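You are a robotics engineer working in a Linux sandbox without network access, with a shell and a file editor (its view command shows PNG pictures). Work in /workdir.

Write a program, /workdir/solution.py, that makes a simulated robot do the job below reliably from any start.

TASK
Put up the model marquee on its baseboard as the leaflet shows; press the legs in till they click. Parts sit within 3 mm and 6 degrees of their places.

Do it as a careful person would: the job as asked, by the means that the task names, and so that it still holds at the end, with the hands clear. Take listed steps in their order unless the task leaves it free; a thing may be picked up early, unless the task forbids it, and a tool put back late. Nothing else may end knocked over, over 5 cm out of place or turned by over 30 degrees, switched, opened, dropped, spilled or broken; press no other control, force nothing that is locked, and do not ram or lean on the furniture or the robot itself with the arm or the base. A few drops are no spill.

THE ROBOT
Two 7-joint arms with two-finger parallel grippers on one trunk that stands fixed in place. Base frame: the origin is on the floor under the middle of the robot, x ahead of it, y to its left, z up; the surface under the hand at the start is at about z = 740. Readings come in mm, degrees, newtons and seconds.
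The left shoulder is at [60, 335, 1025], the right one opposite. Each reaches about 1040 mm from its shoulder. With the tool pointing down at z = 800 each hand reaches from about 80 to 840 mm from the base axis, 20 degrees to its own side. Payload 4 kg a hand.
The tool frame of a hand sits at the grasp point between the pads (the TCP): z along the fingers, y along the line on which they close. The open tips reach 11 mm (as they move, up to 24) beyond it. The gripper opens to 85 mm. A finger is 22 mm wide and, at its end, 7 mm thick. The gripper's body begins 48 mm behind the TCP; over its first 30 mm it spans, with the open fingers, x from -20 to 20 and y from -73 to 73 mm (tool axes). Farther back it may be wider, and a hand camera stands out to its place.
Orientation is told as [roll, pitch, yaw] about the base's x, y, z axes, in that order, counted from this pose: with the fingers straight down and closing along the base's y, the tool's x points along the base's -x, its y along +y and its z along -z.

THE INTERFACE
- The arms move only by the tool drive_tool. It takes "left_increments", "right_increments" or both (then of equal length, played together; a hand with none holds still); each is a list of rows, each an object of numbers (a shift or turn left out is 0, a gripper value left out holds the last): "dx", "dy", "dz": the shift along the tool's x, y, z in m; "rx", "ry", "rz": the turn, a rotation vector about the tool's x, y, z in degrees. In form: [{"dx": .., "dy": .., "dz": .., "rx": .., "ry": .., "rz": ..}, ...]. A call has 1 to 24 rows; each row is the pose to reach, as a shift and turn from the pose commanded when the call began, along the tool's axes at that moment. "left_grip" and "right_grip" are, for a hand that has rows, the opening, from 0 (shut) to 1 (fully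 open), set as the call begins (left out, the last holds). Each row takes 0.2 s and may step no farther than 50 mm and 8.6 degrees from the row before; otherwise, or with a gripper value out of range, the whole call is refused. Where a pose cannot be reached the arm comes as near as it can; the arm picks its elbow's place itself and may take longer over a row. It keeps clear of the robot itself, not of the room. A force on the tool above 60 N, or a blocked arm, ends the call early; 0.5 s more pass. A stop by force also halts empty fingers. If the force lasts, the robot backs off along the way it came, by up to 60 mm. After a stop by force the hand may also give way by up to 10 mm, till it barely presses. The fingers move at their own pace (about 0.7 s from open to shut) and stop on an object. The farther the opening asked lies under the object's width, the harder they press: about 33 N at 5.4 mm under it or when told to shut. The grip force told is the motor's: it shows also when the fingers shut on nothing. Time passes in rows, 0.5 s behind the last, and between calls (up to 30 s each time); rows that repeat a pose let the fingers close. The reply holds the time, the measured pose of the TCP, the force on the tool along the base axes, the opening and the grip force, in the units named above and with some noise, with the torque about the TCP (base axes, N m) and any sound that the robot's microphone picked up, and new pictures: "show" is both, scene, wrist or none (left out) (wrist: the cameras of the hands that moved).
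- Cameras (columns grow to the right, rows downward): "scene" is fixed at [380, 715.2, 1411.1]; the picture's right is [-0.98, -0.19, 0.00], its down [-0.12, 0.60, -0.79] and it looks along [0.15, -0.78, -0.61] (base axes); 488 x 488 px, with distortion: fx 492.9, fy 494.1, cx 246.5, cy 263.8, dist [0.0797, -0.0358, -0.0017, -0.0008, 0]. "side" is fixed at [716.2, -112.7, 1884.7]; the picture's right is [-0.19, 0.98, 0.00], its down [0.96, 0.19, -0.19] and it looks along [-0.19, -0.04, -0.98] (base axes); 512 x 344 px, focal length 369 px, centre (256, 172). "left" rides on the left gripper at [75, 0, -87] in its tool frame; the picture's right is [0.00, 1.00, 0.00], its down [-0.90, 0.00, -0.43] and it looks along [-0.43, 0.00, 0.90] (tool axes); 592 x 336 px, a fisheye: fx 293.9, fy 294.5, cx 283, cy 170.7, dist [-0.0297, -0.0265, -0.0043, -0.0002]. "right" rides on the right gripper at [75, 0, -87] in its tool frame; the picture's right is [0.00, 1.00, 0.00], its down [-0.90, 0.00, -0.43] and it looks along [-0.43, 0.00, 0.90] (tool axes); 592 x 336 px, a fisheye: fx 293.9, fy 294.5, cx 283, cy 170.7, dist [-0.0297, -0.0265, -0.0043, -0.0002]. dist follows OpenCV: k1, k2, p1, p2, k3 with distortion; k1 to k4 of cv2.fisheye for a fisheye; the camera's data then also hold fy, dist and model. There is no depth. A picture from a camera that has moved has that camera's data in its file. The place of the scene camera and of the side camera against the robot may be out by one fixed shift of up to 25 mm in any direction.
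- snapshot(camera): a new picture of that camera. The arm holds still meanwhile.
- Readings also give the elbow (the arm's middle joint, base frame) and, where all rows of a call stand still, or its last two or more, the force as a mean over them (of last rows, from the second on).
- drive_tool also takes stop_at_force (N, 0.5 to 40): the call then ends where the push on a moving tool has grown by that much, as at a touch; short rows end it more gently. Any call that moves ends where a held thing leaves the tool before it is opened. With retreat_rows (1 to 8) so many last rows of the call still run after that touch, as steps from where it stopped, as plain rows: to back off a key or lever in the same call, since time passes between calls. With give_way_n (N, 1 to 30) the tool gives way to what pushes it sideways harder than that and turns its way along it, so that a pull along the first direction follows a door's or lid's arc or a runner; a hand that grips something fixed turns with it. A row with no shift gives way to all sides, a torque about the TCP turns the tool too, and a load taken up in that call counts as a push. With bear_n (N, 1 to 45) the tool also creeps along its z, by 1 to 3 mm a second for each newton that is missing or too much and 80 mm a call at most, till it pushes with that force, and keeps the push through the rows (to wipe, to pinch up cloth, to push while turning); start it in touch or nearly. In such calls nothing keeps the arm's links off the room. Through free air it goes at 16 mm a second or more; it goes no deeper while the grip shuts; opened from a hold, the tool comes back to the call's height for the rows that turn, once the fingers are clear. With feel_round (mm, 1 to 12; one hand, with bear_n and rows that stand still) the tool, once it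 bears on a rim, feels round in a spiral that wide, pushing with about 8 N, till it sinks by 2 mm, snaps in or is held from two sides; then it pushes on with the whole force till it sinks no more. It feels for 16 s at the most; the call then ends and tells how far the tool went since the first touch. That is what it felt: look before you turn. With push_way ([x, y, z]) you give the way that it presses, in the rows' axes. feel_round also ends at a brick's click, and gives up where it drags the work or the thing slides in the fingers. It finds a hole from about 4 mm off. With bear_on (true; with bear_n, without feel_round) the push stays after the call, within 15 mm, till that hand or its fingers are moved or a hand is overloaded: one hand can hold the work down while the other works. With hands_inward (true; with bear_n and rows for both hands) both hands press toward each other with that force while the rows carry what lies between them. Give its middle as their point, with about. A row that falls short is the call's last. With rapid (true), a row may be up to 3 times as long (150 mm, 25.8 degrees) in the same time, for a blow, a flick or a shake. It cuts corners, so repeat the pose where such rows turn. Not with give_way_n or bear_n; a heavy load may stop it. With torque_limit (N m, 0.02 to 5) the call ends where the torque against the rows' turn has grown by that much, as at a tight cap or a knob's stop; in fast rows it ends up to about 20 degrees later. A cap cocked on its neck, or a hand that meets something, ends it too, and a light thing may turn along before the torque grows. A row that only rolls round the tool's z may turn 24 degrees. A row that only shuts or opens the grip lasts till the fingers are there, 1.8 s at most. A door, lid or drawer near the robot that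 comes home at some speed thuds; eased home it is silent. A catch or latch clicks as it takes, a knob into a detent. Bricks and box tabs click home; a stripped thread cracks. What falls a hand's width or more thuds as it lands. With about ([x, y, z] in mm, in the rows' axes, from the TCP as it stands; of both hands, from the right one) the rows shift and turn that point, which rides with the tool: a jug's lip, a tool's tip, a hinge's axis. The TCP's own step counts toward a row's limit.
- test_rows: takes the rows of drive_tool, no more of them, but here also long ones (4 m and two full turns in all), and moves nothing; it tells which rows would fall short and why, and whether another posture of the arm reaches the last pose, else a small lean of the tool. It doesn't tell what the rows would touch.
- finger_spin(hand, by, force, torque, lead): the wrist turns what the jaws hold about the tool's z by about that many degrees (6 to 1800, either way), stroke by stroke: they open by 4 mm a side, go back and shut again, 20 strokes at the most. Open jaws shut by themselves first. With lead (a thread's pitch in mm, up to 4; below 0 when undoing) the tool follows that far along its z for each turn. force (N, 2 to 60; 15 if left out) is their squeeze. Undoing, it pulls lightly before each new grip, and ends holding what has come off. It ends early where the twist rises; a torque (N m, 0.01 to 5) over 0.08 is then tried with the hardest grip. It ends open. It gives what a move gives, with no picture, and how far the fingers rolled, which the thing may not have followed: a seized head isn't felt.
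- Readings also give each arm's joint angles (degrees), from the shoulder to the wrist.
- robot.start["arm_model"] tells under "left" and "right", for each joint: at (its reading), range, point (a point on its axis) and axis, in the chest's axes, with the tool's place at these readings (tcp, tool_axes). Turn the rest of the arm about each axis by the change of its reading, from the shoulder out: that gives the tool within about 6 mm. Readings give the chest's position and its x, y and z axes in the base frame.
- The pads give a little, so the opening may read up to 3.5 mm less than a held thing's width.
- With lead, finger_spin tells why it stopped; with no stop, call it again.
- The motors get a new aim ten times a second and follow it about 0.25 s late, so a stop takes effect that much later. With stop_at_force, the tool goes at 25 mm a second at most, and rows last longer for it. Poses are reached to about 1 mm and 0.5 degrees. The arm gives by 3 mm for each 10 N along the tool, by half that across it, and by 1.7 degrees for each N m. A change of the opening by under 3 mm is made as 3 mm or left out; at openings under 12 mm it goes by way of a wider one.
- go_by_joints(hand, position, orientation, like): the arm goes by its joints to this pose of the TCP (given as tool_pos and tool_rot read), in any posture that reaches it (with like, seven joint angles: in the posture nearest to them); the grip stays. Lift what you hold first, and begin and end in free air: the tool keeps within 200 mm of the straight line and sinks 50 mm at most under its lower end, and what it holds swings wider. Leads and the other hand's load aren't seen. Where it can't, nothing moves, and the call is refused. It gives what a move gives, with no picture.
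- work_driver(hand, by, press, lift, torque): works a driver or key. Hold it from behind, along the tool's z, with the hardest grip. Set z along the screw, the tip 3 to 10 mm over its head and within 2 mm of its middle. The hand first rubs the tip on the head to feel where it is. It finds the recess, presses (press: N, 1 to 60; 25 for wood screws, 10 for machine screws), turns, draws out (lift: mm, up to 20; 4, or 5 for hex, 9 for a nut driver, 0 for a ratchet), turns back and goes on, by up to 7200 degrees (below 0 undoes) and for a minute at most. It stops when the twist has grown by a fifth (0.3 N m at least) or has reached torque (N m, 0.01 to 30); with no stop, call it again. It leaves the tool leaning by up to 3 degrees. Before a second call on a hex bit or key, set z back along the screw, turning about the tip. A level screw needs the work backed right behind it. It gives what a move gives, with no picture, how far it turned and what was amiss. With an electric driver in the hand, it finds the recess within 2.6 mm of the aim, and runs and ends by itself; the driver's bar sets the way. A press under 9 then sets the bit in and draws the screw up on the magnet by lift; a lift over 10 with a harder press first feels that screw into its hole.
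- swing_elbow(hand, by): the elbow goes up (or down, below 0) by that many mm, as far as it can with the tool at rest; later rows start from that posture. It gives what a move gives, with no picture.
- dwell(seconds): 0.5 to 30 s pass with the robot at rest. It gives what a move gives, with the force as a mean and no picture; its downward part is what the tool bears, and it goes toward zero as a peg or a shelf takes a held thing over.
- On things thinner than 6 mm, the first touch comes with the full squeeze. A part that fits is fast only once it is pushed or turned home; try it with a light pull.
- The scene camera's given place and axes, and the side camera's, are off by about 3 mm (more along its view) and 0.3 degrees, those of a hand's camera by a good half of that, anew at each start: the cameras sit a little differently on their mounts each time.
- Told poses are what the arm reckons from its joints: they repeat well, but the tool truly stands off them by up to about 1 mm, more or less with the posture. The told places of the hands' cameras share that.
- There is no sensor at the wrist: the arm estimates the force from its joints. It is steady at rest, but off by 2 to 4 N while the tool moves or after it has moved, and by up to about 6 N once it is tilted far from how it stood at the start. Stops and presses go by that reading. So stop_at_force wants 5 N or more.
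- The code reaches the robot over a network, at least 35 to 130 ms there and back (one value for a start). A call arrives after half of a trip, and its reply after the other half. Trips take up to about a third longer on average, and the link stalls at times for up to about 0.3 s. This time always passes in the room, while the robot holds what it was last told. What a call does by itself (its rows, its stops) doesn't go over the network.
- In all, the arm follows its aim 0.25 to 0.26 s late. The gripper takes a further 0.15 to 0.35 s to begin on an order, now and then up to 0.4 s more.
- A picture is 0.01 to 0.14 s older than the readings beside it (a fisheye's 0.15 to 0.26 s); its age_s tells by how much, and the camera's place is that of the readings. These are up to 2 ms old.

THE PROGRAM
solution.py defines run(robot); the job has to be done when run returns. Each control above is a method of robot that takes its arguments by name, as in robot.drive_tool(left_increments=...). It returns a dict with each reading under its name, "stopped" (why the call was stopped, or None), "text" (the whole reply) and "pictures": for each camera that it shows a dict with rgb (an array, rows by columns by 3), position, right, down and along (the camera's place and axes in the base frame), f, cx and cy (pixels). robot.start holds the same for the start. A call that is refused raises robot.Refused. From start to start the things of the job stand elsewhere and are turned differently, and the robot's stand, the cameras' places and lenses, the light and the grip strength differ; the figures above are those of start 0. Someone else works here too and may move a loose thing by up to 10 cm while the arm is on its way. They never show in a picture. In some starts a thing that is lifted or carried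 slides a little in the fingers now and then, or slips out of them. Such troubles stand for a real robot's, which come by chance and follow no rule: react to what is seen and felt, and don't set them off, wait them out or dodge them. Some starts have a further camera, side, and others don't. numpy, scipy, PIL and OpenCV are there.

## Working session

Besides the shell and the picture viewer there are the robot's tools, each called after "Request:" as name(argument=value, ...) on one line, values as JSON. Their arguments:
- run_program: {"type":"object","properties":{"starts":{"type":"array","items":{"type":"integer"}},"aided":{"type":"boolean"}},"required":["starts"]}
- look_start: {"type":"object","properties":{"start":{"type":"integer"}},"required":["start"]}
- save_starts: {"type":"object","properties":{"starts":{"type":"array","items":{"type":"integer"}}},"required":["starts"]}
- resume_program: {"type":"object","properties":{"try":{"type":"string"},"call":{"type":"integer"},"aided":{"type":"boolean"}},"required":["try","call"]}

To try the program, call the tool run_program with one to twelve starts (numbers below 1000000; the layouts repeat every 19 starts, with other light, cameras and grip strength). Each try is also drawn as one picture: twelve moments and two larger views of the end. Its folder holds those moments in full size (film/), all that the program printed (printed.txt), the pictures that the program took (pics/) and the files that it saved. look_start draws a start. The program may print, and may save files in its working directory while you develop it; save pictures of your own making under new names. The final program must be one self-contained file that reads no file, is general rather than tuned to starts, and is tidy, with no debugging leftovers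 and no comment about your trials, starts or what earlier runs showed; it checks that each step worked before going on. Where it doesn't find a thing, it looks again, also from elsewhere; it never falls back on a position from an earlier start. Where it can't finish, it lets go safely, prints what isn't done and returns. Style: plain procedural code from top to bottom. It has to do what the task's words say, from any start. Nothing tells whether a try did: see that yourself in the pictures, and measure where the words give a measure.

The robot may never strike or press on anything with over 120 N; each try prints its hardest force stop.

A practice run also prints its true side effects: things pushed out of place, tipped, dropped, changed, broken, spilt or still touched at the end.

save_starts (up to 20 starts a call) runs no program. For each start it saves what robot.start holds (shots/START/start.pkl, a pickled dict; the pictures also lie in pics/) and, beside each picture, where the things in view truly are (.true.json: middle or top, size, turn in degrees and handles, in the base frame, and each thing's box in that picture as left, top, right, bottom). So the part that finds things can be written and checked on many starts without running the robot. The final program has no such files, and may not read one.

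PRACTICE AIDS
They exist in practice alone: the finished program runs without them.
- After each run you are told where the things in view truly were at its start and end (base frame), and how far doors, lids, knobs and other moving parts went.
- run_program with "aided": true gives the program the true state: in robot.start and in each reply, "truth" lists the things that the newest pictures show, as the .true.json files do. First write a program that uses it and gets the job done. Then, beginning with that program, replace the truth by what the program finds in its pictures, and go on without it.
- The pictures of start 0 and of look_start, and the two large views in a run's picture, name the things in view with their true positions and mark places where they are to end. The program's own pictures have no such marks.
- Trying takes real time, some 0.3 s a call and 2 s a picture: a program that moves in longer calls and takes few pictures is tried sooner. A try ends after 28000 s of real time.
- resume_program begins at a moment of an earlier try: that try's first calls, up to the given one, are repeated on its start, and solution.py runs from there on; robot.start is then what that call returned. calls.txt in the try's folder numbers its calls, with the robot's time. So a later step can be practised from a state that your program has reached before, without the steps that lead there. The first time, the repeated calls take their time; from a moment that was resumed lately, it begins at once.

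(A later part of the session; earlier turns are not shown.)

```bash
cd /workdir; cat src/e_motion.py src/f_survey.py
```

```text
# ---------------------------------------------------------------- the arms

def call(control, **arguments):
    """Uses one of the robot's controls, keeps its readings and listens for a click."""
    robot = state["robot"]
    try:
        reply = getattr(robot, control)(**arguments)
    except robot.Refused as refusal:
        raise Trouble(f"the robot refused a move: {refusal}") from refusal
    if "t" in reply:
        state["readings"] = reply
    state["clicked"] |= "snap" in str(reply.get("heard"))
    return reply


def unload(hand):
    """Books the part that a hand held as a thing in the room again."""
    (part, held), state["load"][hand] = state["load"][hand], None
    part.pose = tool_pose(hand) @ held
    state["things"].append(part)
    return part


def reading(hand, name):
    return np.array(state["readings"][f"{hand}_{name}"], float)


def tool_pose(hand):
    return shift(*reading(hand, "tool_pos")) @ turn("xyz", reading(hand, "tool_rot")) @ FINGERS_DOWN


def opening_of(hand):
    return float(reading(hand, "gripper_width"))


def angle_about(axis, start, end):
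    return np.degrees(np.arctan2(np.cross(start, end) @ axis, start @ end))


def shoulder_to_wrist(hand, tool):
    return tool[:3, 3] - WRIST_TO_TCP * tool[:3, 2] - state["shoulder"][hand]


def posture_for(hand, tool):
    """The joint angles for a pose of the tool, with the elbow up and somewhat outward."""
    side, reach = SIDE[hand], shoulder_to_wrist(hand, tool)
    length, way = np.linalg.norm(reach), unit(reach)
    above = unit(UP - way[2] * way)
    out = np.cos(ELBOW_OUT) * above + np.sin(ELBOW_OUT) * side * np.cross(above, way)
    lean = np.clip((UPPER_ARM ** 2 + length ** 2 - FOREARM ** 2) / (2 * UPPER_ARM * length), -0.999, 0.999)
    upper = lean * way + np.sqrt(1 - lean ** 2) * out
    fore, fingers = unit(reach - UPPER_ARM * upper), tool[:3, 2]
    shoulder, elbow, wrist = unit(np.cross([UP, upper, fore], [upper, fore, fingers]))
    return np.array([-side * np.degrees(np.arctan2(upper[1], upper[0])), angle_about(shoulder, UP, upper),
                     angle_about(side * upper, shoulder, elbow), angle_about(elbow, upper, fore),
                     angle_about(side * fore, elbow, wrist), angle_about(wrist, fore, fingers),
                     angle_about(side * fingers, wrist, -tool[:3, 1])])


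def strain(hand, tool):
    """0 for a pose that the arm takes with ease, 1 or more for one that is beyond it."""
    joints, reach = posture_for(hand, tool), shoulder_to_wrist(hand, tool)
    near_trunk = min((200 - reach[0]) / 80, (-SIDE[hand] * reach[1] - 35) / 100)
    return max(0, near_trunk, (np.linalg.norm(reach) - 670) / 57, (joints[3] - 128) / 14, (abs(joints[4]) - 100) / 50,
               (joints[5] - 100) / 15, (28 - joints[5]) / 18, (abs(joints[6]) - 155) / 25)


def worst_strain(hand, poses):
    return max(strain(hand, pose) for pose in poses)


def drive(hand, poses, opening=None, **options):
    """Sends the tool through up to 24 poses in one call. Keeps track of the pose it aims at and of its load."""
    start = state["aim"][hand]
    steps = [step_between(start, pose) / [1000, 1000, 1000, 1, 1, 1] for pose in poses]
    options[f"{hand}_increments"] = [dict(zip(("dx", "dy", "dz", "rx", "ry", "rz"), step.tolist()))
                                     for step in steps]
    if opening is not None:
        options[f"{hand}_grip"] = opening / FULL_OPENING
    reply = call("drive_tool", **options)
    if not reply["stopped"]:
        state["aim"][hand] = poses[-1]
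    elif "on the row's line" in reply["stopped"]:
        whole, done = step_between(start, poses[-1]), step_between(start, tool_pose(hand))
        state["aim"][hand] = start @ step_pose(whole * min(done @ whole / (whole @ whole + 1e-9), 1))
    else:
        state["aim"][hand] = tool_pose(hand)
    if state["load"][hand] and opening_of(hand) < 1.5:
        part = unload(hand)
        lose([part])
        raise Trouble(f"the {part.kind} slipped out of the fingers")
    return reply


def line_between(start, end, stride):
    distance, angle = gap_between(start, end)
    count = int(max(distance / stride, angle / 8)) + 1
    return [start @ step_pose(step_between(start, end) * k / count) for k in range(1, count + 1)]


def in_calls(poses):
    return np.array_split(poses, (len(poses) + 23) // 24)


def follow(hand, waypoints, stride=42, opening=None):
    """Moves the tool through free air and lets it come to rest at the last waypoint."""
    corners, goal = [state["aim"][hand]] + list(waypoints), waypoints[-1]
    poses = [pose for pair in zip(corners, corners[1:]) for pose in line_between(*pair, stride)]
    for part in in_calls(poses + [goal] * 2):
        reply = drive(hand, part, opening)
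        distance, angle = gap_between(tool_pose(hand), part[-1])
        if reply["stopped"] or distance > 10 or angle > 3:
            state["aim"][hand] = tool_pose(hand)
            state["mishaps"].append(goal)
            raise Trouble(f"the {hand} hand did not get where it was sent ({reply['stopped'] or 'it fell short'})")
    if distance > 1.5 or angle > 0.7:
        state["aim"][hand] = goal @ step_pose(0.8 * step_between(goal, tool_pose(hand)))
        drive(hand, [goal] * 3)
    else:
        state["aim"][hand] = shift(*0.25 * (tool_pose(hand) - goal)[:3, 3]) @ goal


def lower(hand, goal, stride=4.9, force=7.0):
    """Moves the tool slowly towards a pose, up to a touch. Gives how far from the pose it ends."""
    for part in in_calls(line_between(state["aim"][hand], goal, stride)):
        if drive(hand, part, stop_at_force=force)["stopped"]:
            break
    return gap_between(tool_pose(hand), goal)[0]


def set_fingers(hand, opening):
    drive(hand, [state["aim"][hand]], opening)


def set_posture(hand, tool):
    """Brings the arm into its usual posture at a pose in free air."""
    turned = Rotation.from_matrix((tool @ FINGERS_DOWN)[:3, :3]).as_euler("xyz", degrees=True)
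    like = np.clip(posture_for(hand, tool), -172, 172)
    call("go_by_joints", hand=hand, position=tool[:3, 3].tolist(), orientation=turned.tolist(),
         like=like.tolist())
    state["aim"][hand] = tool if max(gap_between(tool_pose(hand), tool)) < 2 else tool_pose(hand)


def hand_pose(hand, x, y, z, spin=0.0, lean=0.0):
    """A pose with the fingers down, spun the way that the hand's wrist has room for."""
    return upright(x, y, z, SIDE[hand] * spin) @ turn("y", lean) @ FINGERS_DOWN


def sweep_between(hand, start, end):
    """Poses on the straight way between two, turning the way round that the wrist allows."""
    spins = []
    for pose in (start, end):
        reach = shoulder_to_wrist(hand, pose)
        bearing = np.degrees(np.arctan2(reach[1], reach[0]))
        yaw = np.degrees(np.arctan2(-pose[0, 1], pose[1, 1]))
        joints = reading(hand, "joint angles") if pose is state["aim"][hand] else posture_for(hand, pose)
        spins.append(yaw + 360 * np.round((bearing + SIDE[hand] * (165 - joints[6]) - yaw) / 360))
    first, last = (turn("z", -spin) @ shift(*-pose[:3, 3]) @ pose for spin, pose in zip(spins, (start, end)))
    leaning = step_between(first, last)
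    angle = np.hypot(spins[1] - spins[0], np.linalg.norm(leaning))
    count = int(max(gap_between(start, end)[0] / 38, angle / 7.5)) + 1
    return [upright(*(start[:3, 3] + share * (end - start)[:3, 3]), spins[0] + share * (spins[1] - spins[0]))
            @ first @ step_pose(share * leaning) for share in np.linspace(0, 1, count + 1)]


def hand_bodies(hand, tool, opening=None):
    """The hand and what it holds, with the tool at a pose."""
    bodies = [Thing("hand", gripper_shape(round(opening_of(hand) if opening is None else opening)), tool)]
    if state["load"][hand]:
        part, held = state["load"][hand]
        bodies.append(Thing(part.kind, part.shape, tool @ held))
    return bodies


def look(hand):
    picture, tool = call("snapshot", camera=hand)["pictures"][hand], tool_pose(hand)
    state["mount"].setdefault(hand, inverse(tool) @ told_camera(picture))
    return view_of(picture, hand, tool, hand_bodies(hand, tool))


# ---------------------------------------------------------------- keeping clear

def home_of(hand):
    return hand_pose(hand, 480, SIDE[hand] * 340, TABLE_Z + 340, 45)


def parking_of(hand):
    return hand_pose(hand, 430, SIDE[hand] * 560, TABLE_Z + 310, 135)


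def height_map(hand, without=None):
    """The top of all that a hand could meet while the other is parked, for each cell of the map."""
    tops, places = np.full(MAP_SIZE, table_z(), np.float32), map_points(0.0)
    for body in state["things"] + hand_bodies(OTHER[hand], parking_of(OTHER[hand])):
        for planes, corners in zip(body.shape["hulls"], body.shape["corners"]) if body is not without else []:
            i, j = cells_of(carry_points(body.pose, corners))
            window = np.s_[i.min():i.max() + 1, j.min():j.max() + 1]
            planes = planes @ inverse(body.pose)
            rates, margins = planes[:, 2] + 1e-9, CELL / 2 * np.hypot(planes[:, 0], planes[:, 1])
            meets = (margins - places[window] @ planes[:, :3].T - planes[:, 3]) / rates
            top, bottom = np.where(rates > 0, meets, 1e9).min(axis=2), np.where(rates < 0, meets, 0).max(axis=2)
            tops[window] = np.maximum(tops[window], top * (top > bottom))
    return tops


def widened(tops, margin):
    return cv2.dilate(tops, cv2.getStructuringElement(cv2.MORPH_ELLIPSE, (2 * round(margin / CELL) + 1,) * 2))


def skin_points(bodies):
    return np.vstack([carry_points(body.pose, body.shape["skin"]) for body in bodies])


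def headroom(tops, points):
    return (points[:, 2] - tops[cells_of(points)]).min()


def route(hand, start, goal, skin, tops):
    """Poses that lead straight up, across above all that is or may have been put in the way, and straight down."""
    poses, ceiling = sweep_between(hand, start, goal), np.maximum(widened(tops, CLEARANCE), table_z() + 70) + CLEARANCE
    heights = np.array([pose[2, 3] - min(0, headroom(ceiling, carry_points(pose, skin))) for pose in poses])
    heights = np.max([heights, np.r_[heights[1:], 0], np.r_[0, heights[:-1]]], axis=0)
    heights = np.minimum(np.maximum.accumulate(heights), np.maximum.accumulate(heights[::-1])[::-1])
    return [raised(pose, height - pose[2, 3]) for pose, height in zip(poses, heights)] + [goal]


def travel(hand, goal, opening=None):
    """Takes a hand to a pose above everything else. The fingers open only once they are clear."""
    skin = skin_points(hand_bodies(hand, np.eye(4)) + hand_bodies(hand, np.eye(4), opening))
    start, home, tops = state["aim"][hand], home_of(hand), height_map(hand)
    way = route(hand, start, goal, skin, tops)
    leaving, arriving = (shift(*0.5 * (home - pose)[:3, 3]) @ pose for pose in (start, goal))
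    for stops in ([start, home, goal], [start, leaving, arriving, goal], [start, leaving, home, arriving, goal]):
        if worst_strain(hand, way) > 1:
            round_about = [pose for pair in zip(stops, stops[1:]) for pose in route(hand, *pair, skin, tops)]
            way = min(way, round_about, key=lambda poses: worst_strain(hand, poses))
    if opening and opening > opening_of(hand) + 10 and gap_between(way[0], state["aim"][hand])[0] > CLEARANCE:
        follow(hand, way[:1])
    follow(hand, way, opening=opening)


def backed(tool, distance):
    """A pose as straight above another as the planes of the pads allow."""
    return shift(*distance * unit(UP - tool[2, 1] * tool[:3, 1])) @ tool


def park(hand):
    if gap_between(tool_pose(hand), parking_of(hand))[0] > 20:
        travel(hand, parking_of(hand))


def take_turn(hand):
    """Makes room for one hand's work, and sets its arm right where the elbow has wandered."""
    park(OTHER[hand])
    if np.abs(reading(hand, "joint angles") - posture_for(hand, tool_pose(hand))).max() > 40:
        travel(hand, home_of(hand))
        set_posture(hand, home_of(hand))


def viewpoint(hand, target, spin, distance, slant=0, aside=0):
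    """An easy pose in free air from which the hand points at a target, slanting towards its shoulder."""
    away = target - state["shoulder"][hand]
    bearing = np.degrees(np.arctan2(away[1], away[0]))
    skin = skin_points(hand_bodies(hand, np.eye(4), FULL_OPENING))
    ceiling, choices = widened(height_map(hand), CLEARANCE) + CLEARANCE, []
    for tilt, short in itertools.product(range(-30, 51, 10), (0, 80, 160)):
        pose = upright(*target, bearing) @ shift(-short) @ turn("y", -tilt)
        pose = pose @ hand_pose(hand, 0, 0, distance, spin) @ shift(aside)
        lift = -min(0, headroom(ceiling, carry_points(pose, skin)))
        pose = raised(pose, lift)
        choices.append((150 * strain(hand, pose) ** 2 + abs(tilt - slant) + (lift + short) / 2, pose))
    return min(choices, key=lambda choice: choice[0])[1]


# ---------------------------------------------------------------- looking around

def look_at(hand, target, *stand):
    take_turn(hand)
    travel(hand, viewpoint(hand, target, *stand), None if state["load"][hand] else FULL_OPENING)
    return look(hand)


def look_over_table():
    """Looks down on the table, from more and more places, till all things are found."""
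    views = []
    for stations in (((600, 300, 0), (370, 300, 10)), ((450, 60, 10), (640, 480, 0)), ((620, 80, 0), (400, 520, 0))):
        for hand in HANDS:
            park(OTHER[hand])
            for x, y, lean in stations:
                travel(hand, hand_pose(hand, x, SIDE[hand] * y, TABLE_Z + 320, 0, lean), FULL_OPENING)
                views.append(look(hand))
            calibrate_on_pads(hand, views)
        for kind in COUNTS:
            find(kind, views)
        if all(len(things_of(kind)) == count for kind, count in COUNTS.items()):
            break
    return views


def take_stock():
    """Finds all things, measures how the cameras sit, and learns the colours."""
    for hand in HANDS:
        set_posture(hand, home_of(hand))
    views = look_over_table()
    if not things_of("board"):
        raise Trouble("the baseboard is not to be seen")
    board, = things_of("board")
    close = [look_at(hand, middle_of(board), *stand) for hand in HANDS[::-1]
             for stand in ((10, 220, 0), (10, 120, 20), (100, 170, 0), (190, 120, 0), (190, 220, 10))]
    calibrate_on_board(board, close)
    for hand in HANDS:
        calibrate_on_pads(hand, views + close)
    state["table"].pose = shift(0, 0, board.pose[2, 3])
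    for thing in state["things"]:
        if thing.on is None and thing is not board:
            bodies = with_riders(thing)
            move(bodies, shift(0, 0, table_z() - thing.pose[2, 3]))
            place_on_table(bodies, best_views(views + close, bodies))
    find_table(views)
    learn_palettes(views + close)


def examine(point):
    """Takes pictures of a place from those sides that can be reached, with the nearer hand if that is free."""
    hand, views = min(HANDS, key=lambda hand: (bool(state["load"][hand]), -SIDE[hand] * point[1])), []
    for stand in ((0, 150, 10, 50), (65, 150, 0, 70), (130, 150, 0, 70), (195, 150, 0, 70)):
        with contextlib.suppress(Trouble):
            views.append(look_at(hand, point, *stand))
    if not views:
        raise Trouble("no hand can look at the place")
    return views


def level_distance(first, second):
    return np.linalg.norm((first - second)[:2])


def lies_over(part, base, margin=0.0):
    place = carry_points(inverse(base.pose), middle_of(part))
    return np.all(np.abs(place[:2]) < base.shape["skin"][:, :2].max(axis=0) + margin)


def review(point, views):
    """Brings the known things around a point up to date, and books those that are gone as lost."""
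    near = [thing for thing in state["things"] if level_distance(middle_of(thing), point) < 250]
    for thing in near:
        before = thing.pose
        if thing.on is None and place_on_table(with_riders(thing), views) < 0.3:
            move(with_riders(thing), before @ inverse(thing.pose))
    for thing in near:
        if thing in state["things"] and thing.kind != "leaflet" and is_gone(thing, views):
            dbg("gone", thing.kind, presence([thing], views))
            lose(with_riders(thing))


def regain(bodies, pose):
    """Books lost things as found at a pose. A part rides on the rack or board under it."""
    move(bodies, pose @ inverse(bodies[0].pose))
    for lift in table_z() + np.array([0, LAWN_Z]) - skin_points(bodies)[:, 2].min():
        if abs(lift) < 4.5:
            move(bodies, shift(0, 0, lift))
    for base in state["things"] if bodies[0].kind in RESTS else []:
        if base.kind in ("board", *CONTENTS) and lies_over(bodies[0], base):
            bodies[0].on = base
    state["lost"].remove(bodies)
    state["things"] += bodies


def places_to_search():
    """Where the lost things were last, then places all over the table, the nearest first."""
    ys, tops = state["table"].shape["corners"][0][:, 1], widened(height_map("left"), 30)
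    leads = [middle_of(bodies[0]) for bodies in state["lost"]]
    tiles = sorted(grid_of((400, 640), np.linspace(ys.min() + 170, ys.max() - 170, 5), [0]),
                   key=lambda tile: level_distance(tile, leads[0]))
    return [np.r_[place[:2], min(tops[cells_of(place)], table_z() + 130)] for place in leads + tiles]


def search():
    """Looks for what is lost, place by place. A glimpse of it is followed up from nearby."""
    done, glimpses, best = [], [], {}
    while state["lost"] and len(done) < 20:
        places = [place for place in glimpses + places_to_search()
                  if all(np.linalg.norm(place - other) > 70 for other in done)]
        if not places:
            break
        done.append(places[0])
        views = examine(places[0])
        review(places[0], views)
        for bodies in list(state["lost"]):
            merit, pose = hunt(bodies, views, places[0])
            middle = carry_points(pose, bodies[0].shape["middle"])
            dbg("hunt", bodies[0].kind, round(merit, 2), middle, pose[:3, 2], places[0])
            earlier = best.get(bodies[0], (0, pose, middle))
            best[bodies[0]] = max(earlier, (merit, pose, middle), key=lambda find: find[0])
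            if merit > 0.4 * FOUND and np.linalg.norm(middle - earlier[2]) < 15:
                merit, pose, middle = best[bodies[0]]
            if merit > FOUND and np.linalg.norm(middle - places[0]) < 90:
                regain(bodies, pose)
            elif merit > 0.7 * FOUND:
                glimpses.insert(0, middle)
    for bodies in list(state["lost"]):
        state["dead_ends"] += 1
        merit, pose, _ = best.get(bodies[0], (0, None, None))
        if merit > 0.4 * FOUND:
            regain(bodies, pose)
    state["lost"].clear()
```

```bash
cd /workdir; cat src/c_vision.py src/d_find.py
```

```text
# ---------------------------------------------------------------- pictures

CLOTH_RGB = np.array([88, 140, 128])


def told_camera(picture):
    camera = shift(*picture["position"])
    camera[:3, :3] = Rotation.from_matrix(np.c_[picture["right"], picture["down"], picture["along"]]).as_matrix()
    return camera


def balanced(rgb):
    """A picture from 0 to about 1, with its light balanced on the table's cloth."""
    hsv = cv2.cvtColor(rgb / 255, cv2.COLOR_RGB2HSV)
    cloth = (np.abs(hsv[..., 0] - 178) < 38) & (hsv[..., 1] > 0.2) & (hsv[..., 2] > 0.2)
    gains = CLOTH_RGB / np.median(rgb[cloth], axis=0) if cloth.sum() > 500 else np.ones(3)
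    return rgb * np.float32(gains / 255)


def view_of(picture, hand, tool, screens):
    """A hand camera's picture with all that is needed to measure in it."""
    rgb = cv2.GaussianBlur(np.asarray(picture["rgb"], np.float32), (0, 0), 0.6)
    grey = rgb.mean(axis=2, keepdims=True)
    vivid = 0.6 * grey + 1.5 * (rgb - grey)
    level = cv2.GaussianBlur(grey, (0, 0), 4)[..., None] + 30
    slopes = [cv2.Scharr(vivid, -1, *way, scale=1 / 32) / level for way in ((1, 0), (0, 1))]
    return {"hand": hand, "tool": tool, "screens": screens, "rgb": balanced(rgb), "slopes": slopes,
            "dist": np.asarray(picture["dist"], float), "focal": np.array([picture["f"], picture["fy"]]),
            "centre": np.array([picture["cx"], picture["cy"]])}


def camera_of(view):
    return view["tool"] @ state["mount"][view["hand"]]


def project(view, points):
    camera = camera_of(view)
    local = (np.asarray(points, float) - camera[:3, 3]) @ camera[:3, :3]
    across = np.maximum(np.hypot(local[..., 0], local[..., 1]), 1e-9)
    angles = np.minimum(np.arctan2(across, local[..., 2]), 1.3)
    radii = angles * np.polyval(np.r_[view["dist"][::-1], 1], angles ** 2)
    return view["centre"] + view["focal"] * local[..., :2] * (radii / across)[..., None]


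def in_picture(view, pixels, margin=4):
    rows, columns = view["rgb"].shape[:2]
    framed = np.all((pixels > margin) & (pixels < [columns - 1 - margin, rows - 1 - margin]), axis=-1)
    return framed & (np.linalg.norm((pixels - view["centre"]) / view["focal"], axis=-1) < 0.92)


def sample(image, pixels):
    """The image's values at a table of pixels."""
    return cv2.remap(image, pixels.astype(np.float32), None, cv2.INTER_LINEAR)


def first_hits(eye, ways, bodies):
    """How far rays from an eye go till they meet one of some bodies, and which one that is."""
    lengths, met = np.full(len(ways), 1e4), np.full(len(ways), -1)
    for number, body in enumerate(bodies):
        start, local = carry_points(inverse(body.pose), eye), ways @ body.pose[:3, :3]
        for planes, (middle, radius) in zip(body.shape["hulls"], body.shape["bounds"]):
            offset = middle - start
            near = np.flatnonzero((local @ offset) ** 2 > offset @ offset - radius ** 2)
            if len(near):
                rates = local[near] @ planes[:, :3].T + 1e-9
                meets = -(planes[:, :3] @ start + planes[:, 3] + 0.15) / rates
                enter = np.where(rates < 0, meets, 0).max(axis=1)
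                leave = np.where(rates > 0, meets, 1e4).min(axis=1)
                hit = (0 < enter) & (enter < np.minimum(leave, lengths[near]))
                lengths[near[hit]], met[near[hit]] = enter[hit], number
    return lengths, met


def outline(shape, eye):
    """Points and tangents of the edges and contours that face an eye, in the shape's frame."""
    edges = shape["edges"]
    sight = unit(eye - edges[:, :3])
    facing = np.maximum((sight * edges[:, 6:9]).sum(axis=1), (sight * edges[:, 9:]).sum(axis=1))
    found = [edges[facing > 0.12, :6]]
    for x, y, radius, low, high in shape["rods"]:
        away = np.array([eye[0] - x, eye[1] - y, 0])
        distance = np.linalg.norm(away)
        count = int((high - low) * distance / np.hypot(distance, eye[2] - high) / 1.2)
        if distance > 1.5 * radius and count:
            lean = radius / distance
            heights = low + (np.arange(count) + 0.5) / count * (high - low)
            for side in (-1, 1):
                out = lean * unit(away) + side * np.sqrt(1 - lean ** 2) * np.cross(UP, unit(away))
                points = [x, y, 0] + radius * out + np.outer(heights, UP)
                found.append(np.c_[points, np.tile(UP, (count, 1))])
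    for *middle, radius in shape["balls"]:
        way = unit(eye - middle)
        first = unit(np.cross(way, [0.6, 0.8, 0]))
        out = round_of(int(12 + 3 * radius)) @ [first, np.cross(way, first), way]
        found.append(np.c_[middle + radius * out, np.cross(way, out)])
    return np.vstack(found)


def seen_edges(view, bodies):
    """The bodies' edge points that a view shows, with their pixels and their normals there."""
    eye = camera_of(view)[:3, 3]
    outlines = [(body.pose, outline(body.shape, carry_points(inverse(body.pose), eye))) for body in bodies]
    points = np.vstack([carry_points(pose, edges[:, :3]) for pose, edges in outlines])
    tangents = np.vstack([edges[:, 3:] @ pose[:3, :3].T for pose, edges in outlines])
    keep = in_picture(view, project(view, points))
    sight = points[keep] - eye
    lengths, _ = first_hits(eye, unit(sight), {*bodies, *view["screens"], *state["things"]})
    keep[keep] = lengths > np.linalg.norm(sight, axis=1)
    points, tangents = points[keep], tangents[keep]
    pixels = project(view, points)
    along = unit(project(view, points + 0.1 * tangents) - pixels)
    return points, pixels, np.c_[-along[:, 1], along[:, 0]]


def edge_offsets(view, pixels, normals, reach):
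    """How far along each normal the picture's likeliest edge lies, and how clear it is."""
    steps = np.arange(-reach - 1, reach + 1.1, 0.5)
    spots = pixels[:, None] + steps[:, None] * normals[:, None]
    du, dv = (sample(slope, spots) for slope in view["slopes"])
    nu, nv = normals[:, 0, None, None], normals[:, 1, None, None]
    across = np.linalg.norm(du * nu + dv * nv, axis=2)
    along = np.linalg.norm(dv * nu - du * nv, axis=2)[:, 2:-2]
    across = (across[:, :-2] + 2 * across[:, 1:-1] + across[:, 2:]) / 4
    before, here, after = across[:, :-2], across[:, 1:-1], across[:, 2:]
    clear = here ** 2 / (here ** 2 + 0.05 ** 2) * ((here >= before) & (here > after) & (here > 1.5 * along))
    best = np.argmax(clear * here ** 0.3 * np.exp(-(steps[2:-2] / reach) ** 2), axis=1)
    pick = np.arange(len(pixels)), best
    bend = np.minimum(before[pick] - 2 * here[pick] + after[pick], -1e-9)
    return steps[2:-2][best] + np.clip(0.25 * (before[pick] - after[pick]) / bend, -0.5, 0.5), clear[pick]


def levers(pose, points, pulls):
    """How a step of a pose moves edge points along their normals in the picture."""
    arms, pulls = carry_points(inverse(pose), points), pulls @ pose[:3, :3]
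    return np.c_[pulls, np.radians(np.cross(arms, pulls))]


def edge_terms(view, bodies, reach):
    """The bodies' edge points, their pixels per mm, their offsets from the picture and their weights."""
    points, pixels, normals = seen_edges(view, bodies)
    if not len(points):
        return points, points, np.zeros(0), np.zeros(0)
    offsets, clear = edge_offsets(view, pixels, normals, reach)
    pulls = np.stack([((project(view, points + 0.1 * way) - pixels) * normals).sum(axis=1) / 0.1
                      for way in np.eye(3)], axis=1)
    return points, pulls, offsets, clear / (1 + (offsets / (0.45 * reach)) ** 2) ** 2


def middle_of(body):
    return carry_points(body.pose, body.shape["middle"])


def move(bodies, change):
    for body in bodies:
        body.pose = change @ body.pose


def fit(bodies, views, spread, reaches=(4, 3, 2, 1.5, 1.5), about=None):
    """Moves bodies as one onto the pictures' edges, and gives the share of their edges that these bear
    out. The spread tells how freely they shift and turn about a pose, else about the first's middle."""
    start = now = shift(*middle_of(bodies[0])) if about is None else about
    stiffness = 1 / np.maximum(spread, 1e-3) ** 2
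    for reach in reaches:
        terms = [edge_terms(view, bodies, reach) for view in views]
        points, pulls, offsets, weights = (np.concatenate(column) for column in zip(*terms))
        rows = levers(now, points, pulls)
        weighted = rows.T * weights / (0.5 * reach) ** 2
        pull = weighted @ offsets + stiffness * step_between(now, start)
        before, now = now, now @ step_pose(np.linalg.solve(weighted @ rows + np.diag(stiffness), pull))
        move(bodies, now @ inverse(before))
    return weights.sum() / (len(weights) + 5)


def steps_within(*limits, stride=1.0):
    """All steps on a grid, up to a limit for each of the three shifts and the three turns."""
    return np.array(list(itertools.product(*(np.arange(-(limit // stride), limit // stride + 1) * stride
                                             for limit in limits))))


def line_up(bodies, views, steps, about=None):
    """Moves bodies by that one of some steps which lays their edges best along the pictures' edges."""
    about = shift(*middle_of(bodies[0])) if about is None else about
    turns, scores = Rotation.from_rotvec(steps[:, 3:], degrees=True).as_matrix(), np.zeros(len(steps))
    for view in views:
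        points, _, normals = seen_edges(view, bodies)
        points, normals = points[::len(points) // 250 + 1], normals[::len(points) // 250 + 1]
        if len(points):
            du, dv = view["slopes"]
            uu, vv, uv = (du * du).sum(axis=2), (dv * dv).sum(axis=2), (du * dv).sum(axis=2)
            field = cv2.GaussianBlur(np.dstack([uu - vv, 2 * uv]) / (uu + vv + 0.07 ** 2)[..., None], (0, 0), 1)
            moved = carry_points(inverse(about), points) @ turns.transpose(0, 2, 1) + steps[:, None, :3]
            wanted = np.c_[normals[:, 0] ** 2 - normals[:, 1] ** 2, 2 * normals[:, 0] * normals[:, 1]]
            scores += (sample(field, project(view, carry_points(about, moved))) * wanted).sum(axis=(1, 2))
    if scores.max() > 0:
        move(bodies, about @ step_pose(steps[scores.argmax()]) @ inverse(about))


def calibrate_on_pads(hand, views):
    """Shifts a hand's camera so that the open pads show where they are."""
    pads = Thing("pads", pads_shape(), np.eye(4))
    views = [dict(view, tool=np.eye(4), screens=[]) for view in views if view["hand"] == hand]
    line_up([pads], views, steps_within(7, 7, 7, 0, 0, 0))
    fit([pads], views, (3, 3, 3, 0, 0, 0), (4, 3, 2, 2))
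    state["mount"][hand] = inverse(pads.pose) @ state["mount"][hand]


def calibrate_on_board(board, views):
    """Turns each camera about its pads so that the board shows in one place from all sides."""
    stiffness, pull = np.diag(np.r_[[0.3] * 6, 10, 10, 5, 0.01, 0.01, 5] ** -2), np.zeros(12)
    guess = board.pose
    for view in views:
        line_up([board], [view], steps_within(9, 9, 0, 0, 0, 2))
        share = fit([board], [view], (3, 3, 3, 0.3, 0.3, 1))
        points, pulls, _, weights = edge_terms(view, [board], 1.5)
        offsets = ((points - carry_points(guess @ inverse(board.pose), points)) * pulls).sum(axis=1)
        turns = [-levers(view["tool"], points, pulls)[:, 3:] * (hand == view["hand"]) for hand in HANDS]
        rows = np.hstack(turns + [levers(guess, points, pulls)])
        weighted = rows.T * weights * (share > 0.3) / 20
        stiffness, pull, board.pose = stiffness + weighted @ rows, pull + weighted @ offsets, guess
    answer = np.linalg.solve(stiffness, pull)
    board.pose = guess @ step_pose(answer[6:])
    for hand, angles in zip(HANDS, answer.reshape(4, 3)):
        state["mount"][hand] = step_pose(np.r_[0, 0, 0, angles]) @ state["mount"][hand]


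# ---------------------------------------------------------------- finding things

def ring_of(half_x, half_y, z):
    return np.vstack([grid_of((-half_x, half_x), np.linspace(-half_y, half_y, 5)[1:-1], [z]),
                      grid_of(np.linspace(-half_x, half_x, 5)[1:-1], (-half_y, half_y), [z])])


def on_slopes(xs):
    return np.vstack([grid_of(xs, (-30, 30), [52]), grid_of(xs, (-72, 72), [29])])


CELL = 2.5
FARTHEST = 920
MAP_CORNER = np.array([100.0, -900.0])
MAP_SIZE = np.array([440, 720])
COLOURS = {  # hue from and to, saturation from and to, least brightness
    "cloth": (135, 205, 0.2, 1, 0.1), "lawn": (80, 120, 0.3, 1, 0.2), "red": (-25, 16, 0.42, 1, 0.2),
    "tan": (17, 72, 0.24, 1, 0.2), "orange": (17, 35, 0.38, 1, 0.3), "white": (-60, 300, 0, 0.26, 0.62),
}
LOOKS = {  # the colours that show at points on and around each kind of thing
    "board": [("lawn", grid_of(np.linspace(-135, 135, 5), (-91, -40, 40, 91), [18])),
              ("cloth", ring_of(160, 115, 10))],
    "leaflet": [("white", grid_of(np.linspace(-200, 200, 12), [6], [16])),
                ("cloth", grid_of(np.linspace(-200, 200, 12), [-8], [3])),
                ("cloth", grid_of((-222, 222), (0, 5), [3]))],
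    "leg rack": [("tan", grid_of((-68, -25, 25, 68), (-40, 0, 40), [29])), ("cloth", ring_of(88, 60, 18))],
    "truss rack": [("white", np.vstack([grid_of((-x, x), (-55, 0, 55), [z]) for x, z in ((17, 52), (58, 29))])),
                   ("tan", grid_of((-84, 84), (-68, -27, 27, 68), [10])), ("cloth", ring_of(102, 90, 10))],
    "rail rack": [("orange", grid_of((-122, -95, -40, 40, 95, 122), (-33, 0, 33), [25])),
                  ("cloth", ring_of(138, 62, 18))],
    "bay": [("red", on_slopes((-41, -14, 14, 41))), ("white", on_slopes((-27.5, 0, 27.5)))],
    "finial": [("tan", grid_of((-3, 0, 3), (-3, 0, 3), [23])), ("cloth", 18 * round_of(12) + 18 * UP)],
}
CONTENTS = {  # what each rack holds, and where
    "leg rack": ("leg", grid_of((-50, 0, 50), (-25, 25), [6])),
    "truss rack": ("truss", grid_of([0], (-55, 0, 55), [10])),
    "rail rack": ("rail", grid_of([0], (-33, 0, 33), [15])),
}
COUNTS = {"board": 1, "bay": 2, "leaflet": 1, "leg rack": 1, "truss rack": 1, "rail rack": 1, "finial": 3}


def table_z():
    return state["table"].pose[2, 3]


def things_of(kind):
    return [thing for thing in state["things"] if thing.kind == kind]


def with_riders(thing):
    return [thing] + [other for other in state["things"] if other.on is thing]


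def lose(bodies):
    """Books a thing, with those that ride on it, as one that has to be looked for."""
    state["things"] = [thing for thing in state["things"] if thing not in bodies]
    bodies[0].on = bodies[0].seat = None
    state["lost"].append(bodies)


def cells_of(points):
    cells = np.clip(np.round((points[..., :2] - MAP_CORNER) / CELL).astype(int), 0, MAP_SIZE - 1)
    return cells[..., 0], cells[..., 1]


def map_points(z):
    xs, ys = MAP_CORNER[:, None, None] + CELL * np.indices(MAP_SIZE)
    return np.stack([xs, ys, np.full(MAP_SIZE, z)], axis=-1)


def colour_mask(view, colour):
    hsv = cv2.cvtColor(view["rgb"], cv2.COLOR_RGB2HSV)
    hsv[..., 0] = (hsv[..., 0] + 60) % 360 - 60
    low_hue, high_hue, low, high, dark = COLOURS[colour]
    return np.float32(cv2.inRange(hsv, (low_hue, low, dark), (high_hue, high, 9)) > 0)


def cover_of(view, bodies):
    """Where in a view some bodies are."""
    cover = np.zeros(view["rgb"].shape[:2], np.float32)
    camera = camera_of(view)
    for body in bodies:
        for corners in body.shape["corners"]:
            corners = carry_points(body.pose, corners)
            if len(corners) <= 8:
                corners = np.linspace(corners[:, None], corners, 5).reshape(-1, 3)
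            corners = corners[unit(corners - camera[:3, 3]) @ camera[:3, 2] > 0.2]
            if len(corners):
                cv2.fillConvexPoly(cover, cv2.convexHull(project(view, corners).round().astype(np.int32)), 1)
    return cv2.dilate(cover, np.ones((5, 5)))


def colour_map(views, covers, colour, z):
    """How much of a colour the views show at each cell of the map, at a height. What they hide is cloth."""
    points = map_points(z)
    weight = np.full(MAP_SIZE, 1e-4, np.float32)
    total = weight * (colour == "cloth")
    for view, cover in zip(views, covers):
        pixels = project(view, points)
        free = in_picture(view, pixels) * (1 - sample(cover, pixels))
        seen = free * unit(camera_of(view)[:3, 3] - points)[..., 2] ** 6
        total += seen * sample(colour_mask(view, colour), pixels)
        weight += seen
    return total / weight


def likely_poses(kind, views, count):
    """The poses on the table at which the views' colours are most like a kind of thing."""
    covers = [cover_of(view, view["screens"] + state["things"]) for view in views]
    maps = {(colour, z): np.pad(colour_map(views, covers, colour, table_z() + z), 100)
            for colour, points in LOOKS[kind] for z in set(points[:, 2])}
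    best, best_yaw = np.zeros(MAP_SIZE), np.zeros(MAP_SIZE)
    for yaw in range(-180, 0, 180 if kind == "finial" else 4):
        score = 1
        for colour, points in LOOKS[kind]:
            cells = 100 + np.round(carry_points(turn("z", yaw), points)[:, :2] / CELL).astype(int)
            score = score * sum(maps[colour, z][i:i + MAP_SIZE[0], j:j + MAP_SIZE[1]]
                                for (i, j), z in zip(cells, points[:, 2])) / len(points)
        best_yaw[score > best] = yaw
        best = np.maximum(best, score)
    best **= 1 / len(LOOKS[kind])
    places, found = map_points(table_z()), []
    best[places[..., 0] > FARTHEST] = 0
    while len(found) < count and best.max() > 0.7:
        cell = np.unravel_index(best.argmax(), best.shape)
        found.append((best[cell], upright(*places[cell], best_yaw[cell])))
        best[np.linalg.norm(places - places[cell], axis=2) < (14 if kind == "finial" else 80)] = 0
    return found


def shown(view, bodies):
    """How much a view shows of some bodies."""
    points = seen_edges(view, bodies)[0]
    return (1 / np.linalg.norm(points - camera_of(view)[:3, 3], axis=1)).sum()


def best_views(views, bodies):
    return sorted(views, key=lambda view: shown(view, bodies))[-2:]


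def place_on_table(bodies, views):
    """Slides bodies a few mm along the table to where the views show them. Gives the share of edges borne out."""
    line_up(bodies, views, steps_within(6, 6, 0, 0, 0, 3))
    return fit(bodies, views, (4, 4, 0.7, 0.12, 0.12, 2), (3, 3, 2, 1.5, 1.5))


def find(kind, views):
    """Adds to the known things those of a kind that are missing and that the views show."""
    missing, found = COUNTS[kind] - len(things_of(kind)), []
    for likeness, pose in likely_poses(kind, views, missing + 3) if missing else []:
        bodies = [Thing(kind, SHAPES[kind], pose)]
        if kind in CONTENTS:
            part, places = CONTENTS[kind]
            bodies += [Thing(part, SHAPES[part], pose @ shift(*place), bodies[0]) for place in places]
        found.append((likeness ** 3 * place_on_table(bodies, best_views(views, bodies)), bodies))
    for merit, bodies in sorted(found, key=lambda pair: -pair[0])[:missing]:
        if merit > 0.12:
            state["things"] += bodies


def find_table(views):
    """Takes the table's outline from the largest stretch of cloth."""
    points = map_points(table_z())
    cloth = sum(in_picture(view, project(view, points)) * sample(colour_mask(view, "cloth"), project(view, points))
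                for view in views)
    cloth = cv2.morphologyEx(np.uint8(cloth > 0.5), cv2.MORPH_OPEN, np.ones((13, 13)))
    border = max(cv2.findContours(cloth, cv2.RETR_EXTERNAL, cv2.CHAIN_APPROX_SIMPLE)[0], key=cv2.contourArea)
    state["table"].shape = table_shape(MAP_CORNER + CELL * cv2.boxPoints(cv2.minAreaRect(border))[:, ::-1])
```

```bash
cd /workdir; cat src/d_hunt.py; cat dev/dbg.py dev/drop.py dev/q2.py dev/st.py dev/ed.py
```

```text
# ---------------------------------------------------------------- finding what has fallen or been moved

PAINTS = {"table": 0, "board": 1, "trim": 2, "leg": 3, "truss": 3, "rail": 4, "finial": 5, "bay": 6,
          "leg rack": 7, "truss rack": 7, "rail rack": 7, "leaflet": 8, "hand": 9, "room": 9}
PALETTE = (40, 40, 16)
UNSEEN, ABSENT, FOUND = 0.35, 0.28, 0.1
RESTS = {  # how a part can rest on a level surface, other than standing
    "leg": shift(54, 0, 5) @ turn("y", -90), "finial": shift(15, 0, 6.7) @ turn("y", -88),
    "truss": upright(42, 0, 7.4, -90) @ turn("x", 91), "rail": shift(0, 5, 6.5) @ turn("x", 90),
    "bay": shift(40, 0, 48.2) @ turn("y", -90),
}
LEVEL, FREE = np.array([1, 1, 0, 0, 0, 1]), np.ones(6)


def colours_at(view, points):
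    """The cells of the palette that a view shows in the way of some points."""
    columns, rows = project(view, points).round().astype(int).T
    red, green, blue = np.log(view["rgb"][rows, columns] + 0.05).T
    cells = np.array([20 + 14 * (red - green), 25 + 14 * (blue - green), 14 + 1.7 * (red + green + blue)])
    return np.ravel_multi_index(cells.astype(int), PALETTE, mode="clip")


def paints_at(view, points, bodies):
    """The paint of the first body in the way of each of some points, and its distance from the camera."""
    eye = camera_of(view)[:3, 3]
    lengths, met = first_hits(eye, unit(points - eye), bodies)
    paints = np.array([PAINTS[body.kind] for body in bodies] + [PAINTS["room"]])[met]
    for board in things_of("board"):
        spots = carry_points(inverse(board.pose), eye + lengths[:, None] * unit(points - eye))
        off_lawn = np.any(np.abs(spots - LAWN_Z * UP) > (141, 96, 1), axis=1)
        paints[off_lawn & (paints == PAINTS["board"])] = PAINTS["trim"]
    return paints, lengths


def learn_palettes(views):
    """Notes the colours in which each paint shows in this light."""
    bodies = state["things"] + [state["table"]]
    points = np.vstack([carry_points(body.pose, body.shape["core"]) for body in bodies])
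    counts = np.zeros((PAINTS["room"] + 1, np.prod(PALETTE)))
    for view in views:
        seen = points[in_picture(view, project(view, points))]
        np.add.at(counts, (paints_at(view, seen, bodies + view["screens"])[0], colours_at(view, seen)), 1)
    shares = (counts / (counts.sum(axis=1, keepdims=True) + 1)).reshape(-1, *PALETTE)
    state["palettes"] = gaussian_filter(shares, (0, 0.8, 0.8, 1.2)).reshape(counts.shape)


def support(views, points, bodies):
    """From 0 to 1, how far the colours seen at some points speak for some bodies and not for what is behind."""
    own = state["palettes"][[PAINTS[body.kind] for body in bodies]].max(axis=0)
    votes = np.full((len(views), len(points)), UNSEEN, np.float32)
    for view, vote in zip(views, votes):
        others = [body for body in view["screens"] + state["things"] + [state["table"]] if body not in bodies]
        pixels = project(view, points)
        seen = np.flatnonzero(in_picture(view, pixels))
        _, first, back = np.unique(pixels[seen].round() @ (1, 10000), return_index=True, return_inverse=True)
        colours, (paints, lengths) = colours_at(view, points[seen[first]]), paints_at(view, points[seen[first]], others)
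        behind = np.where(paints == PAINTS["room"], own[colours], state["palettes"][paints, colours])
        odds = (own[colours] + 1e-5) / (own[colours] + behind + 3e-5)
        in_front = np.linalg.norm(points[seen] - camera_of(view)[:3, 3], axis=1) < lengths[back] + 1
        vote[seen] = np.where(in_front, odds[back], UNSEEN)
    return votes.mean(axis=0)


def core_points(bodies):
    return np.vstack([carry_points(body.pose, body.shape["core"][:120 if body is bodies[0] else 20])
                      for body in bodies])


def presence(bodies, views):
    return support(views, core_points(bodies), bodies).mean()


def is_gone(thing, views):
    """Whether the views show the background where a thing should be. That cannot be told of a standing leg."""
    return (thing.kind != "leg" or tilt_of(thing.pose) > 60) and presence([thing], views) < ABSENT


def climb(bodies, axes, volume, freedom):
    """Moves bodies to where they fill the most of a volume's support, by trial from many starts."""
    about = shift(*middle_of(bodies[0]))
    points, corner, cell = core_points(bodies) - about[:3, 3], [axis[0] for axis in axes], axes[0][1] - axes[0][0]
    odds = volume.astype(float) ** 14
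    if not freedom[2]:
        odds = odds * (np.abs(axes[2] - about[2, 3]) < cell) + 1e-30
    places = np.unravel_index(CHANCE.choice(odds.size, 1600, p=odds.ravel() / odds.sum()), odds.shape)
    steps = np.c_[corner + cell * np.transpose(places) - about[:3, 3], CHANCE.uniform(-180, 180, (1600, 3))]
    scores = np.zeros(len(steps))
    for size in np.geomspace(25, 0.7, 150):
        tries = (steps + size * CHANCE.normal(size=steps.shape) * CHANCE.random((len(steps), 1))) * freedom
        turns = Rotation.from_rotvec(tries[:, 3:], degrees=True).as_matrix()
        moved = points @ turns.transpose(0, 2, 1) + tries[:, None, :3] + about[:3, 3]
        filled = map_coordinates(volume, ((moved - corner) / cell).T, order=1).mean(axis=0)
        steps, scores = np.where((filled >= scores)[:, None], tries, steps), np.maximum(filled, scores)
        best = np.argsort(-scores)[:max(60, int(0.97 * len(steps)))]
        steps, scores = steps[best], scores[best]
    move(bodies, about @ step_pose(steps[0]) @ inverse(about))


def turned_over(part, angle=180):
    """The part's pose once it is turned about the x axis through its centre."""
    centre = part.shape["core"].mean(axis=0)[2] if part.kind == "leg" else part.shape["middle"][2]
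    return part.pose @ shift(0, 0, centre) @ turn("x", angle) @ shift(0, 0, -centre)


def plainest_pose(part, views):
    """Of the poses that look alike, the one with a leg's brass pin at the right end, a rail's top up and y level."""
    pose = part.pose
    if part.kind == "leg" and tilt_of(pose) > 20:
        brass, pin_line = [Thing("finial", {}, pose)], grid_of([0], [0], range(99, 106))
        pose = max(pose, turned_over(part), key=lambda way: support(views, carry_points(way, pin_line), brass).sum())
    if part.kind == "rail" and tilt_of(pose) > 90:
        pose = turned_over(part)
    return pose @ turn("z", np.degrees(np.arctan2(pose[2, 1], pose[2, 0]))) if part.kind in ROUND else pose


def free_holes():
    """The poses of a leg in those holes of its rack and of the board that hold none."""
    holes = [rack.pose @ shift(*place) for rack in things_of("leg rack") for place in CONTENTS["leg rack"][1]]
    holes += [board.pose @ shift(*place) for board in things_of("board") for place in grid_of(FRAME_XS, EAVE_YS, [18])]
    return [pose for pose in holes if all(gap_between(pose, leg.pose)[0] > 8 for leg in things_of("leg"))]


def guesses_for(bodies, views, centre):
    """Poses around a point at which the views' colours fit some bodies, each with the ways it is free in."""
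    first = bodies[0]
    axes = [np.arange(-200, 200, 3.5) + centre[0], np.arange(-200, 200, 3.5) + centre[1],
            np.arange(table_z() - 1, centre[2] + 130, 3.5)]
    volume = support(views, grid_of(*axes), bodies).reshape([len(axis) for axis in axes])
    guesses, starts = [(first.pose, LEVEL)], [(first.pose, LEVEL)]
    if first.kind in RESTS:
        starts = [(raised(rest, table_z() + level), LEVEL) for rest in (np.eye(4), RESTS[first.kind])
                  for level in (0, LAWN_Z)] + [(np.eye(4), FREE)] * 3
    for pose, freedom in starts:
        move(bodies, pose @ inverse(first.pose))
        climb(bodies, axes, volume, freedom)
        guesses.append((first.pose, freedom))
        if first.kind in ROUND and tilt_of(first.pose) > 1:
            guesses.append((turned_over(first), freedom))
        if first.kind == "rail" and freedom is FREE:
            guesses += [(turned_over(first, roll), FREE) for roll in range(30, 180, 30)]
    return guesses


def hunt(bodies, views, centre):
    """The merit and the pose of the best find of a lost thing in some views around a point.
    A standing leg mirrors its surroundings, so it is told by its edges alone."""
    first, before, finds = bodies[0], bodies[0].pose, [(0, bodies[0].pose)]
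    for pose, freedom in guesses_for(bodies, views, centre):
        move(bodies, pose @ inverse(first.pose))
        if presence(bodies, views) > 0.45:
            share = fit(bodies, views, 0.5 + 4 * freedom, (5, 4, 3, 2, 2, 1.5))
            finds.append(((presence(bodies, views) - 0.45) * (share * (0.8 if freedom is FREE else 1)) ** 0.5, first.pose))
    for first.pose in free_holes() + [before] if first.kind == "leg" else []:
        if np.linalg.norm((middle_of(first) - centre)[:2]) < 200:
            finds.append((fit([first], views, (0.7, 0.7, 0.5, 1, 1, 1)) - 0.17, first.pose))
    state["hunted"] = finds
    merit, pose = max(finds, key=lambda find: find[0])
    move(bodies, pose @ inverse(first.pose))
    pose = plainest_pose(first, views)
    move(bodies, before @ inverse(first.pose))
    return merit, pose



# ---- dev hooks
import pickle as _pk, sys as _sys, time as _time
np.set_printoptions(precision=2, suppress=True, linewidth=200)
_n = [0, 0]
_call = call
_t0 = _time.time(); _LIMIT = [1800]
def print(*a, **k):
    import builtins
    if str(a[0]).startswith("Trying"): return
    builtins.print(*a, **k)
def call(control, **a):
    if _time.time() - _t0 > _LIMIT[0] or state["dead_ends"] > 1: raise SystemExit("dev guard")
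    try:
        r = _call(control, **a)
    except Trouble as e:
        r = state["readings"]
        open("log.txt", "a").write(f"{_n[1]} TROUBLE {control} {e} t={r.get('t')} {r.get('left_tool_pos')} {r.get('right_tool_pos')} {r['stopped']}\n")
        raise
    _n[1] += 1
    if control == "snapshot":
        _n[0] += 1
        if "palettes" in state and not state.get("_saved"):
            state["_saved"] = True; _pk.dump(state["palettes"].astype(np.float32), open("palettes.pk", "wb"))
        f = _sys._getframe(2); tag = f.f_code.co_name + "-" + f.f_back.f_code.co_name
        world = [dict(kind=b.kind, pose=b.pose, seat=b.seat, on=b.on and b.on.kind) for b in state.get("things", [])]
        load = state["load"][a["camera"]]
        _pk.dump({"pic": r["pictures"][a["camera"]], "last": {k: v for k, v in state["readings"].items() if k not in ("pictures", "truth")},
                  "truth": r.get("truth"), "world": world, "load": load and (load[0].kind, load[1]), "mount": state["mount"], "table": table_z(), "outline": state["table"].shape and state["table"].shape["corners"][0][::2, :2], "lost": [[(b.kind, b.pose) for b in B] for B in state["lost"]]}, open(f"s{_n[1]:04d}_{a['camera']}_{tag.replace('<','').replace('>','')}.pkl", "wb"))
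    else:
        h = a.get("hand") or ("left" if "left_increments" in a else "right")
        extra = [l for l in r["text"].split("\n") if not l.startswith(("t:", "left_", "right_", "chest", "left joints", "right joints"))]
        open("log.txt", "a").write(f"{_n[1]} t={r.get('t')} {_sys._getframe(2).f_code.co_name}<{_sys._getframe(3).f_code.co_name} {h[0]} n={len(a.get(h + '_increments', []))} {r.get(h + '_tool_pos')} {r.get(h + '_tool_rot')} F={r.get(h + '_wrist_force')} w={r.get(h + '_gripper_width')} J={np.round(r.get(h + '_joint angles', [])).astype(int)} {extra or ''}\n")
    return r
def dbg(*a):
    print(f"[{_n[1]}]", *a, *([round(_time.time() - _t0)] if a[0] == "=====" else []), file=open("dbg.txt", "a"))

# ---- dev: let go of parts on the way, to exercise the recovery
_follow = follow; _drops = {}
def follow(hand, waypoints, stride=42, opening=None):
    if "rng" not in _drops:
        _drops["rng"] = r = np.random.default_rng(int(_time.time() * 1000))
        _drops["seats"] = {int(r.choice(g)) for g in DROP_GROUPS}
    if state["load"][hand] and _sys._getframe(2).f_code.co_name == "insert" and open_seats()[0] in _drops["seats"]:
        _drops["seats"].remove(open_seats()[0])
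        corners = [state["aim"][hand]] + list(waypoints)
        poses = [pose for pair in zip(corners, corners[1:]) for pose in line_between(*pair, stride)]
        k = int(_drops["rng"].integers(0, len(poses))); poses += poses[-1:] * 2
        for part in in_calls(poses[:k]) if k else []: drive(hand, part)
        w = opening_of(hand); load = state["load"][hand]; state["load"][hand] = None
        drive(hand, poses[k:k + 2], w + 14); set_fingers(hand, 0)
        state["load"][hand] = load; lose([unload(hand)])
        raise Trouble(f"DEV DROP {load[0].kind} at {k}/{len(poses) - 2}")
    return _follow(hand, waypoints, stride, opening)
DROP_GROUPS = [range(0, 6), range(6, 9), range(9, 12), range(12, 15), range(15, 17)]
_LIMIT[0] = 3600
from q1 import *
def show(plan): return plan and (plan[0],plan[2].pose[:3,3],plan[2].width,plan[2].opening,round(plan[2].cost,1),round(180-tilt_of(plan[3]@plan[2].pose)),round(180-tilt_of(plan[4]@plan[2].pose)),plan[4][:3,3],plan[4][:3,2])
def chain(board,part,seat):
    for k in range(4):
        t0=time.time(); plan=plan_for([part],[board.pose@SEATS[seat][1]],'building')
        if plan: print('    direct',round(time.time()-t0),show(plan),flush=True); return
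        for poses in resting_poses(part):
            plan=plan_for([part],poses,'building','moving')
            if plan: break
        print('    detour',round(time.time()-t0),show(plan),flush=True)
        if not plan: return
        part.pose=plan[4]
if __name__=='__main__':
  for s in sys.argv[2:]:
    board,part=stuck(f'{sys.argv[1]}_start{s}'); t0=time.time()
    print(s,part.kind,middle_of(part),part.pose[:3,2]); seat=open_seats()[0]
    p=plan_push(part); print('    push',round(time.time()-t0),len(pushes_of(part)),p and (p[0],p[1][:3,3],p[2][:3,3]-p[1][:3,3]))
    o=most_in_the_way(part,[t for t in state['things'] if t.kind in RESTS and t is not part and not(t.kind=='leg' and t.seat is not None)]); print('    other',o and (o.kind,o.seat))
    chain(board,part,seat)
import sys,glob,re,numpy as np
np.set_printoptions(precision=2,suppress=True,linewidth=200)
S={}
for f in sorted(glob.glob(f'/workdir/runs/{sys.argv[1]}/dbg.txt')):
    st=f.split('start')[1].split('/')[0]
    if st in sys.argv[2:]: continue
    kind=None
    for l in open(f):
        w=l.split()
        if len(w)<2: continue
        if w[1]=='=====': kind=w[3]; head=' '.join(w[2:]); continue
        if not kind: continue
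        nums=[float(x) for x in re.findall(r'-?\d+\.?\d*',l.split('stopped')[0].split(']',1)[1])]
        S.setdefault((w[1],kind,len(nums)),[]).append(nums)
        if w[1]=='short' and nums[0]>3.5: print(st,head,l.strip())
        if w[1]=='pressed' and ('snap' not in l or nums[0]>16): print(st,head,l.strip())
for k in sorted(S):
    a=np.array(S[k])
    if k[2]: print(k[:2],len(a),'mean',a.mean(0),'sd',a.std(0),'min0',a[:,0].min())
def sub(f,a,b):
    f='/workdir/src/'+f; s=open(f).read(); assert s.count(a)==1,(f,a,s.count(a)); open(f,'w').write(s.replace(a,b))
def between(f,a,b,new):
    f='/workdir/src/'+f; s=open(f).read(); i=s.index(a); j=s.index(b,i) if b else len(s); open(f,'w').write(s[:i]+new+s[j:])
```

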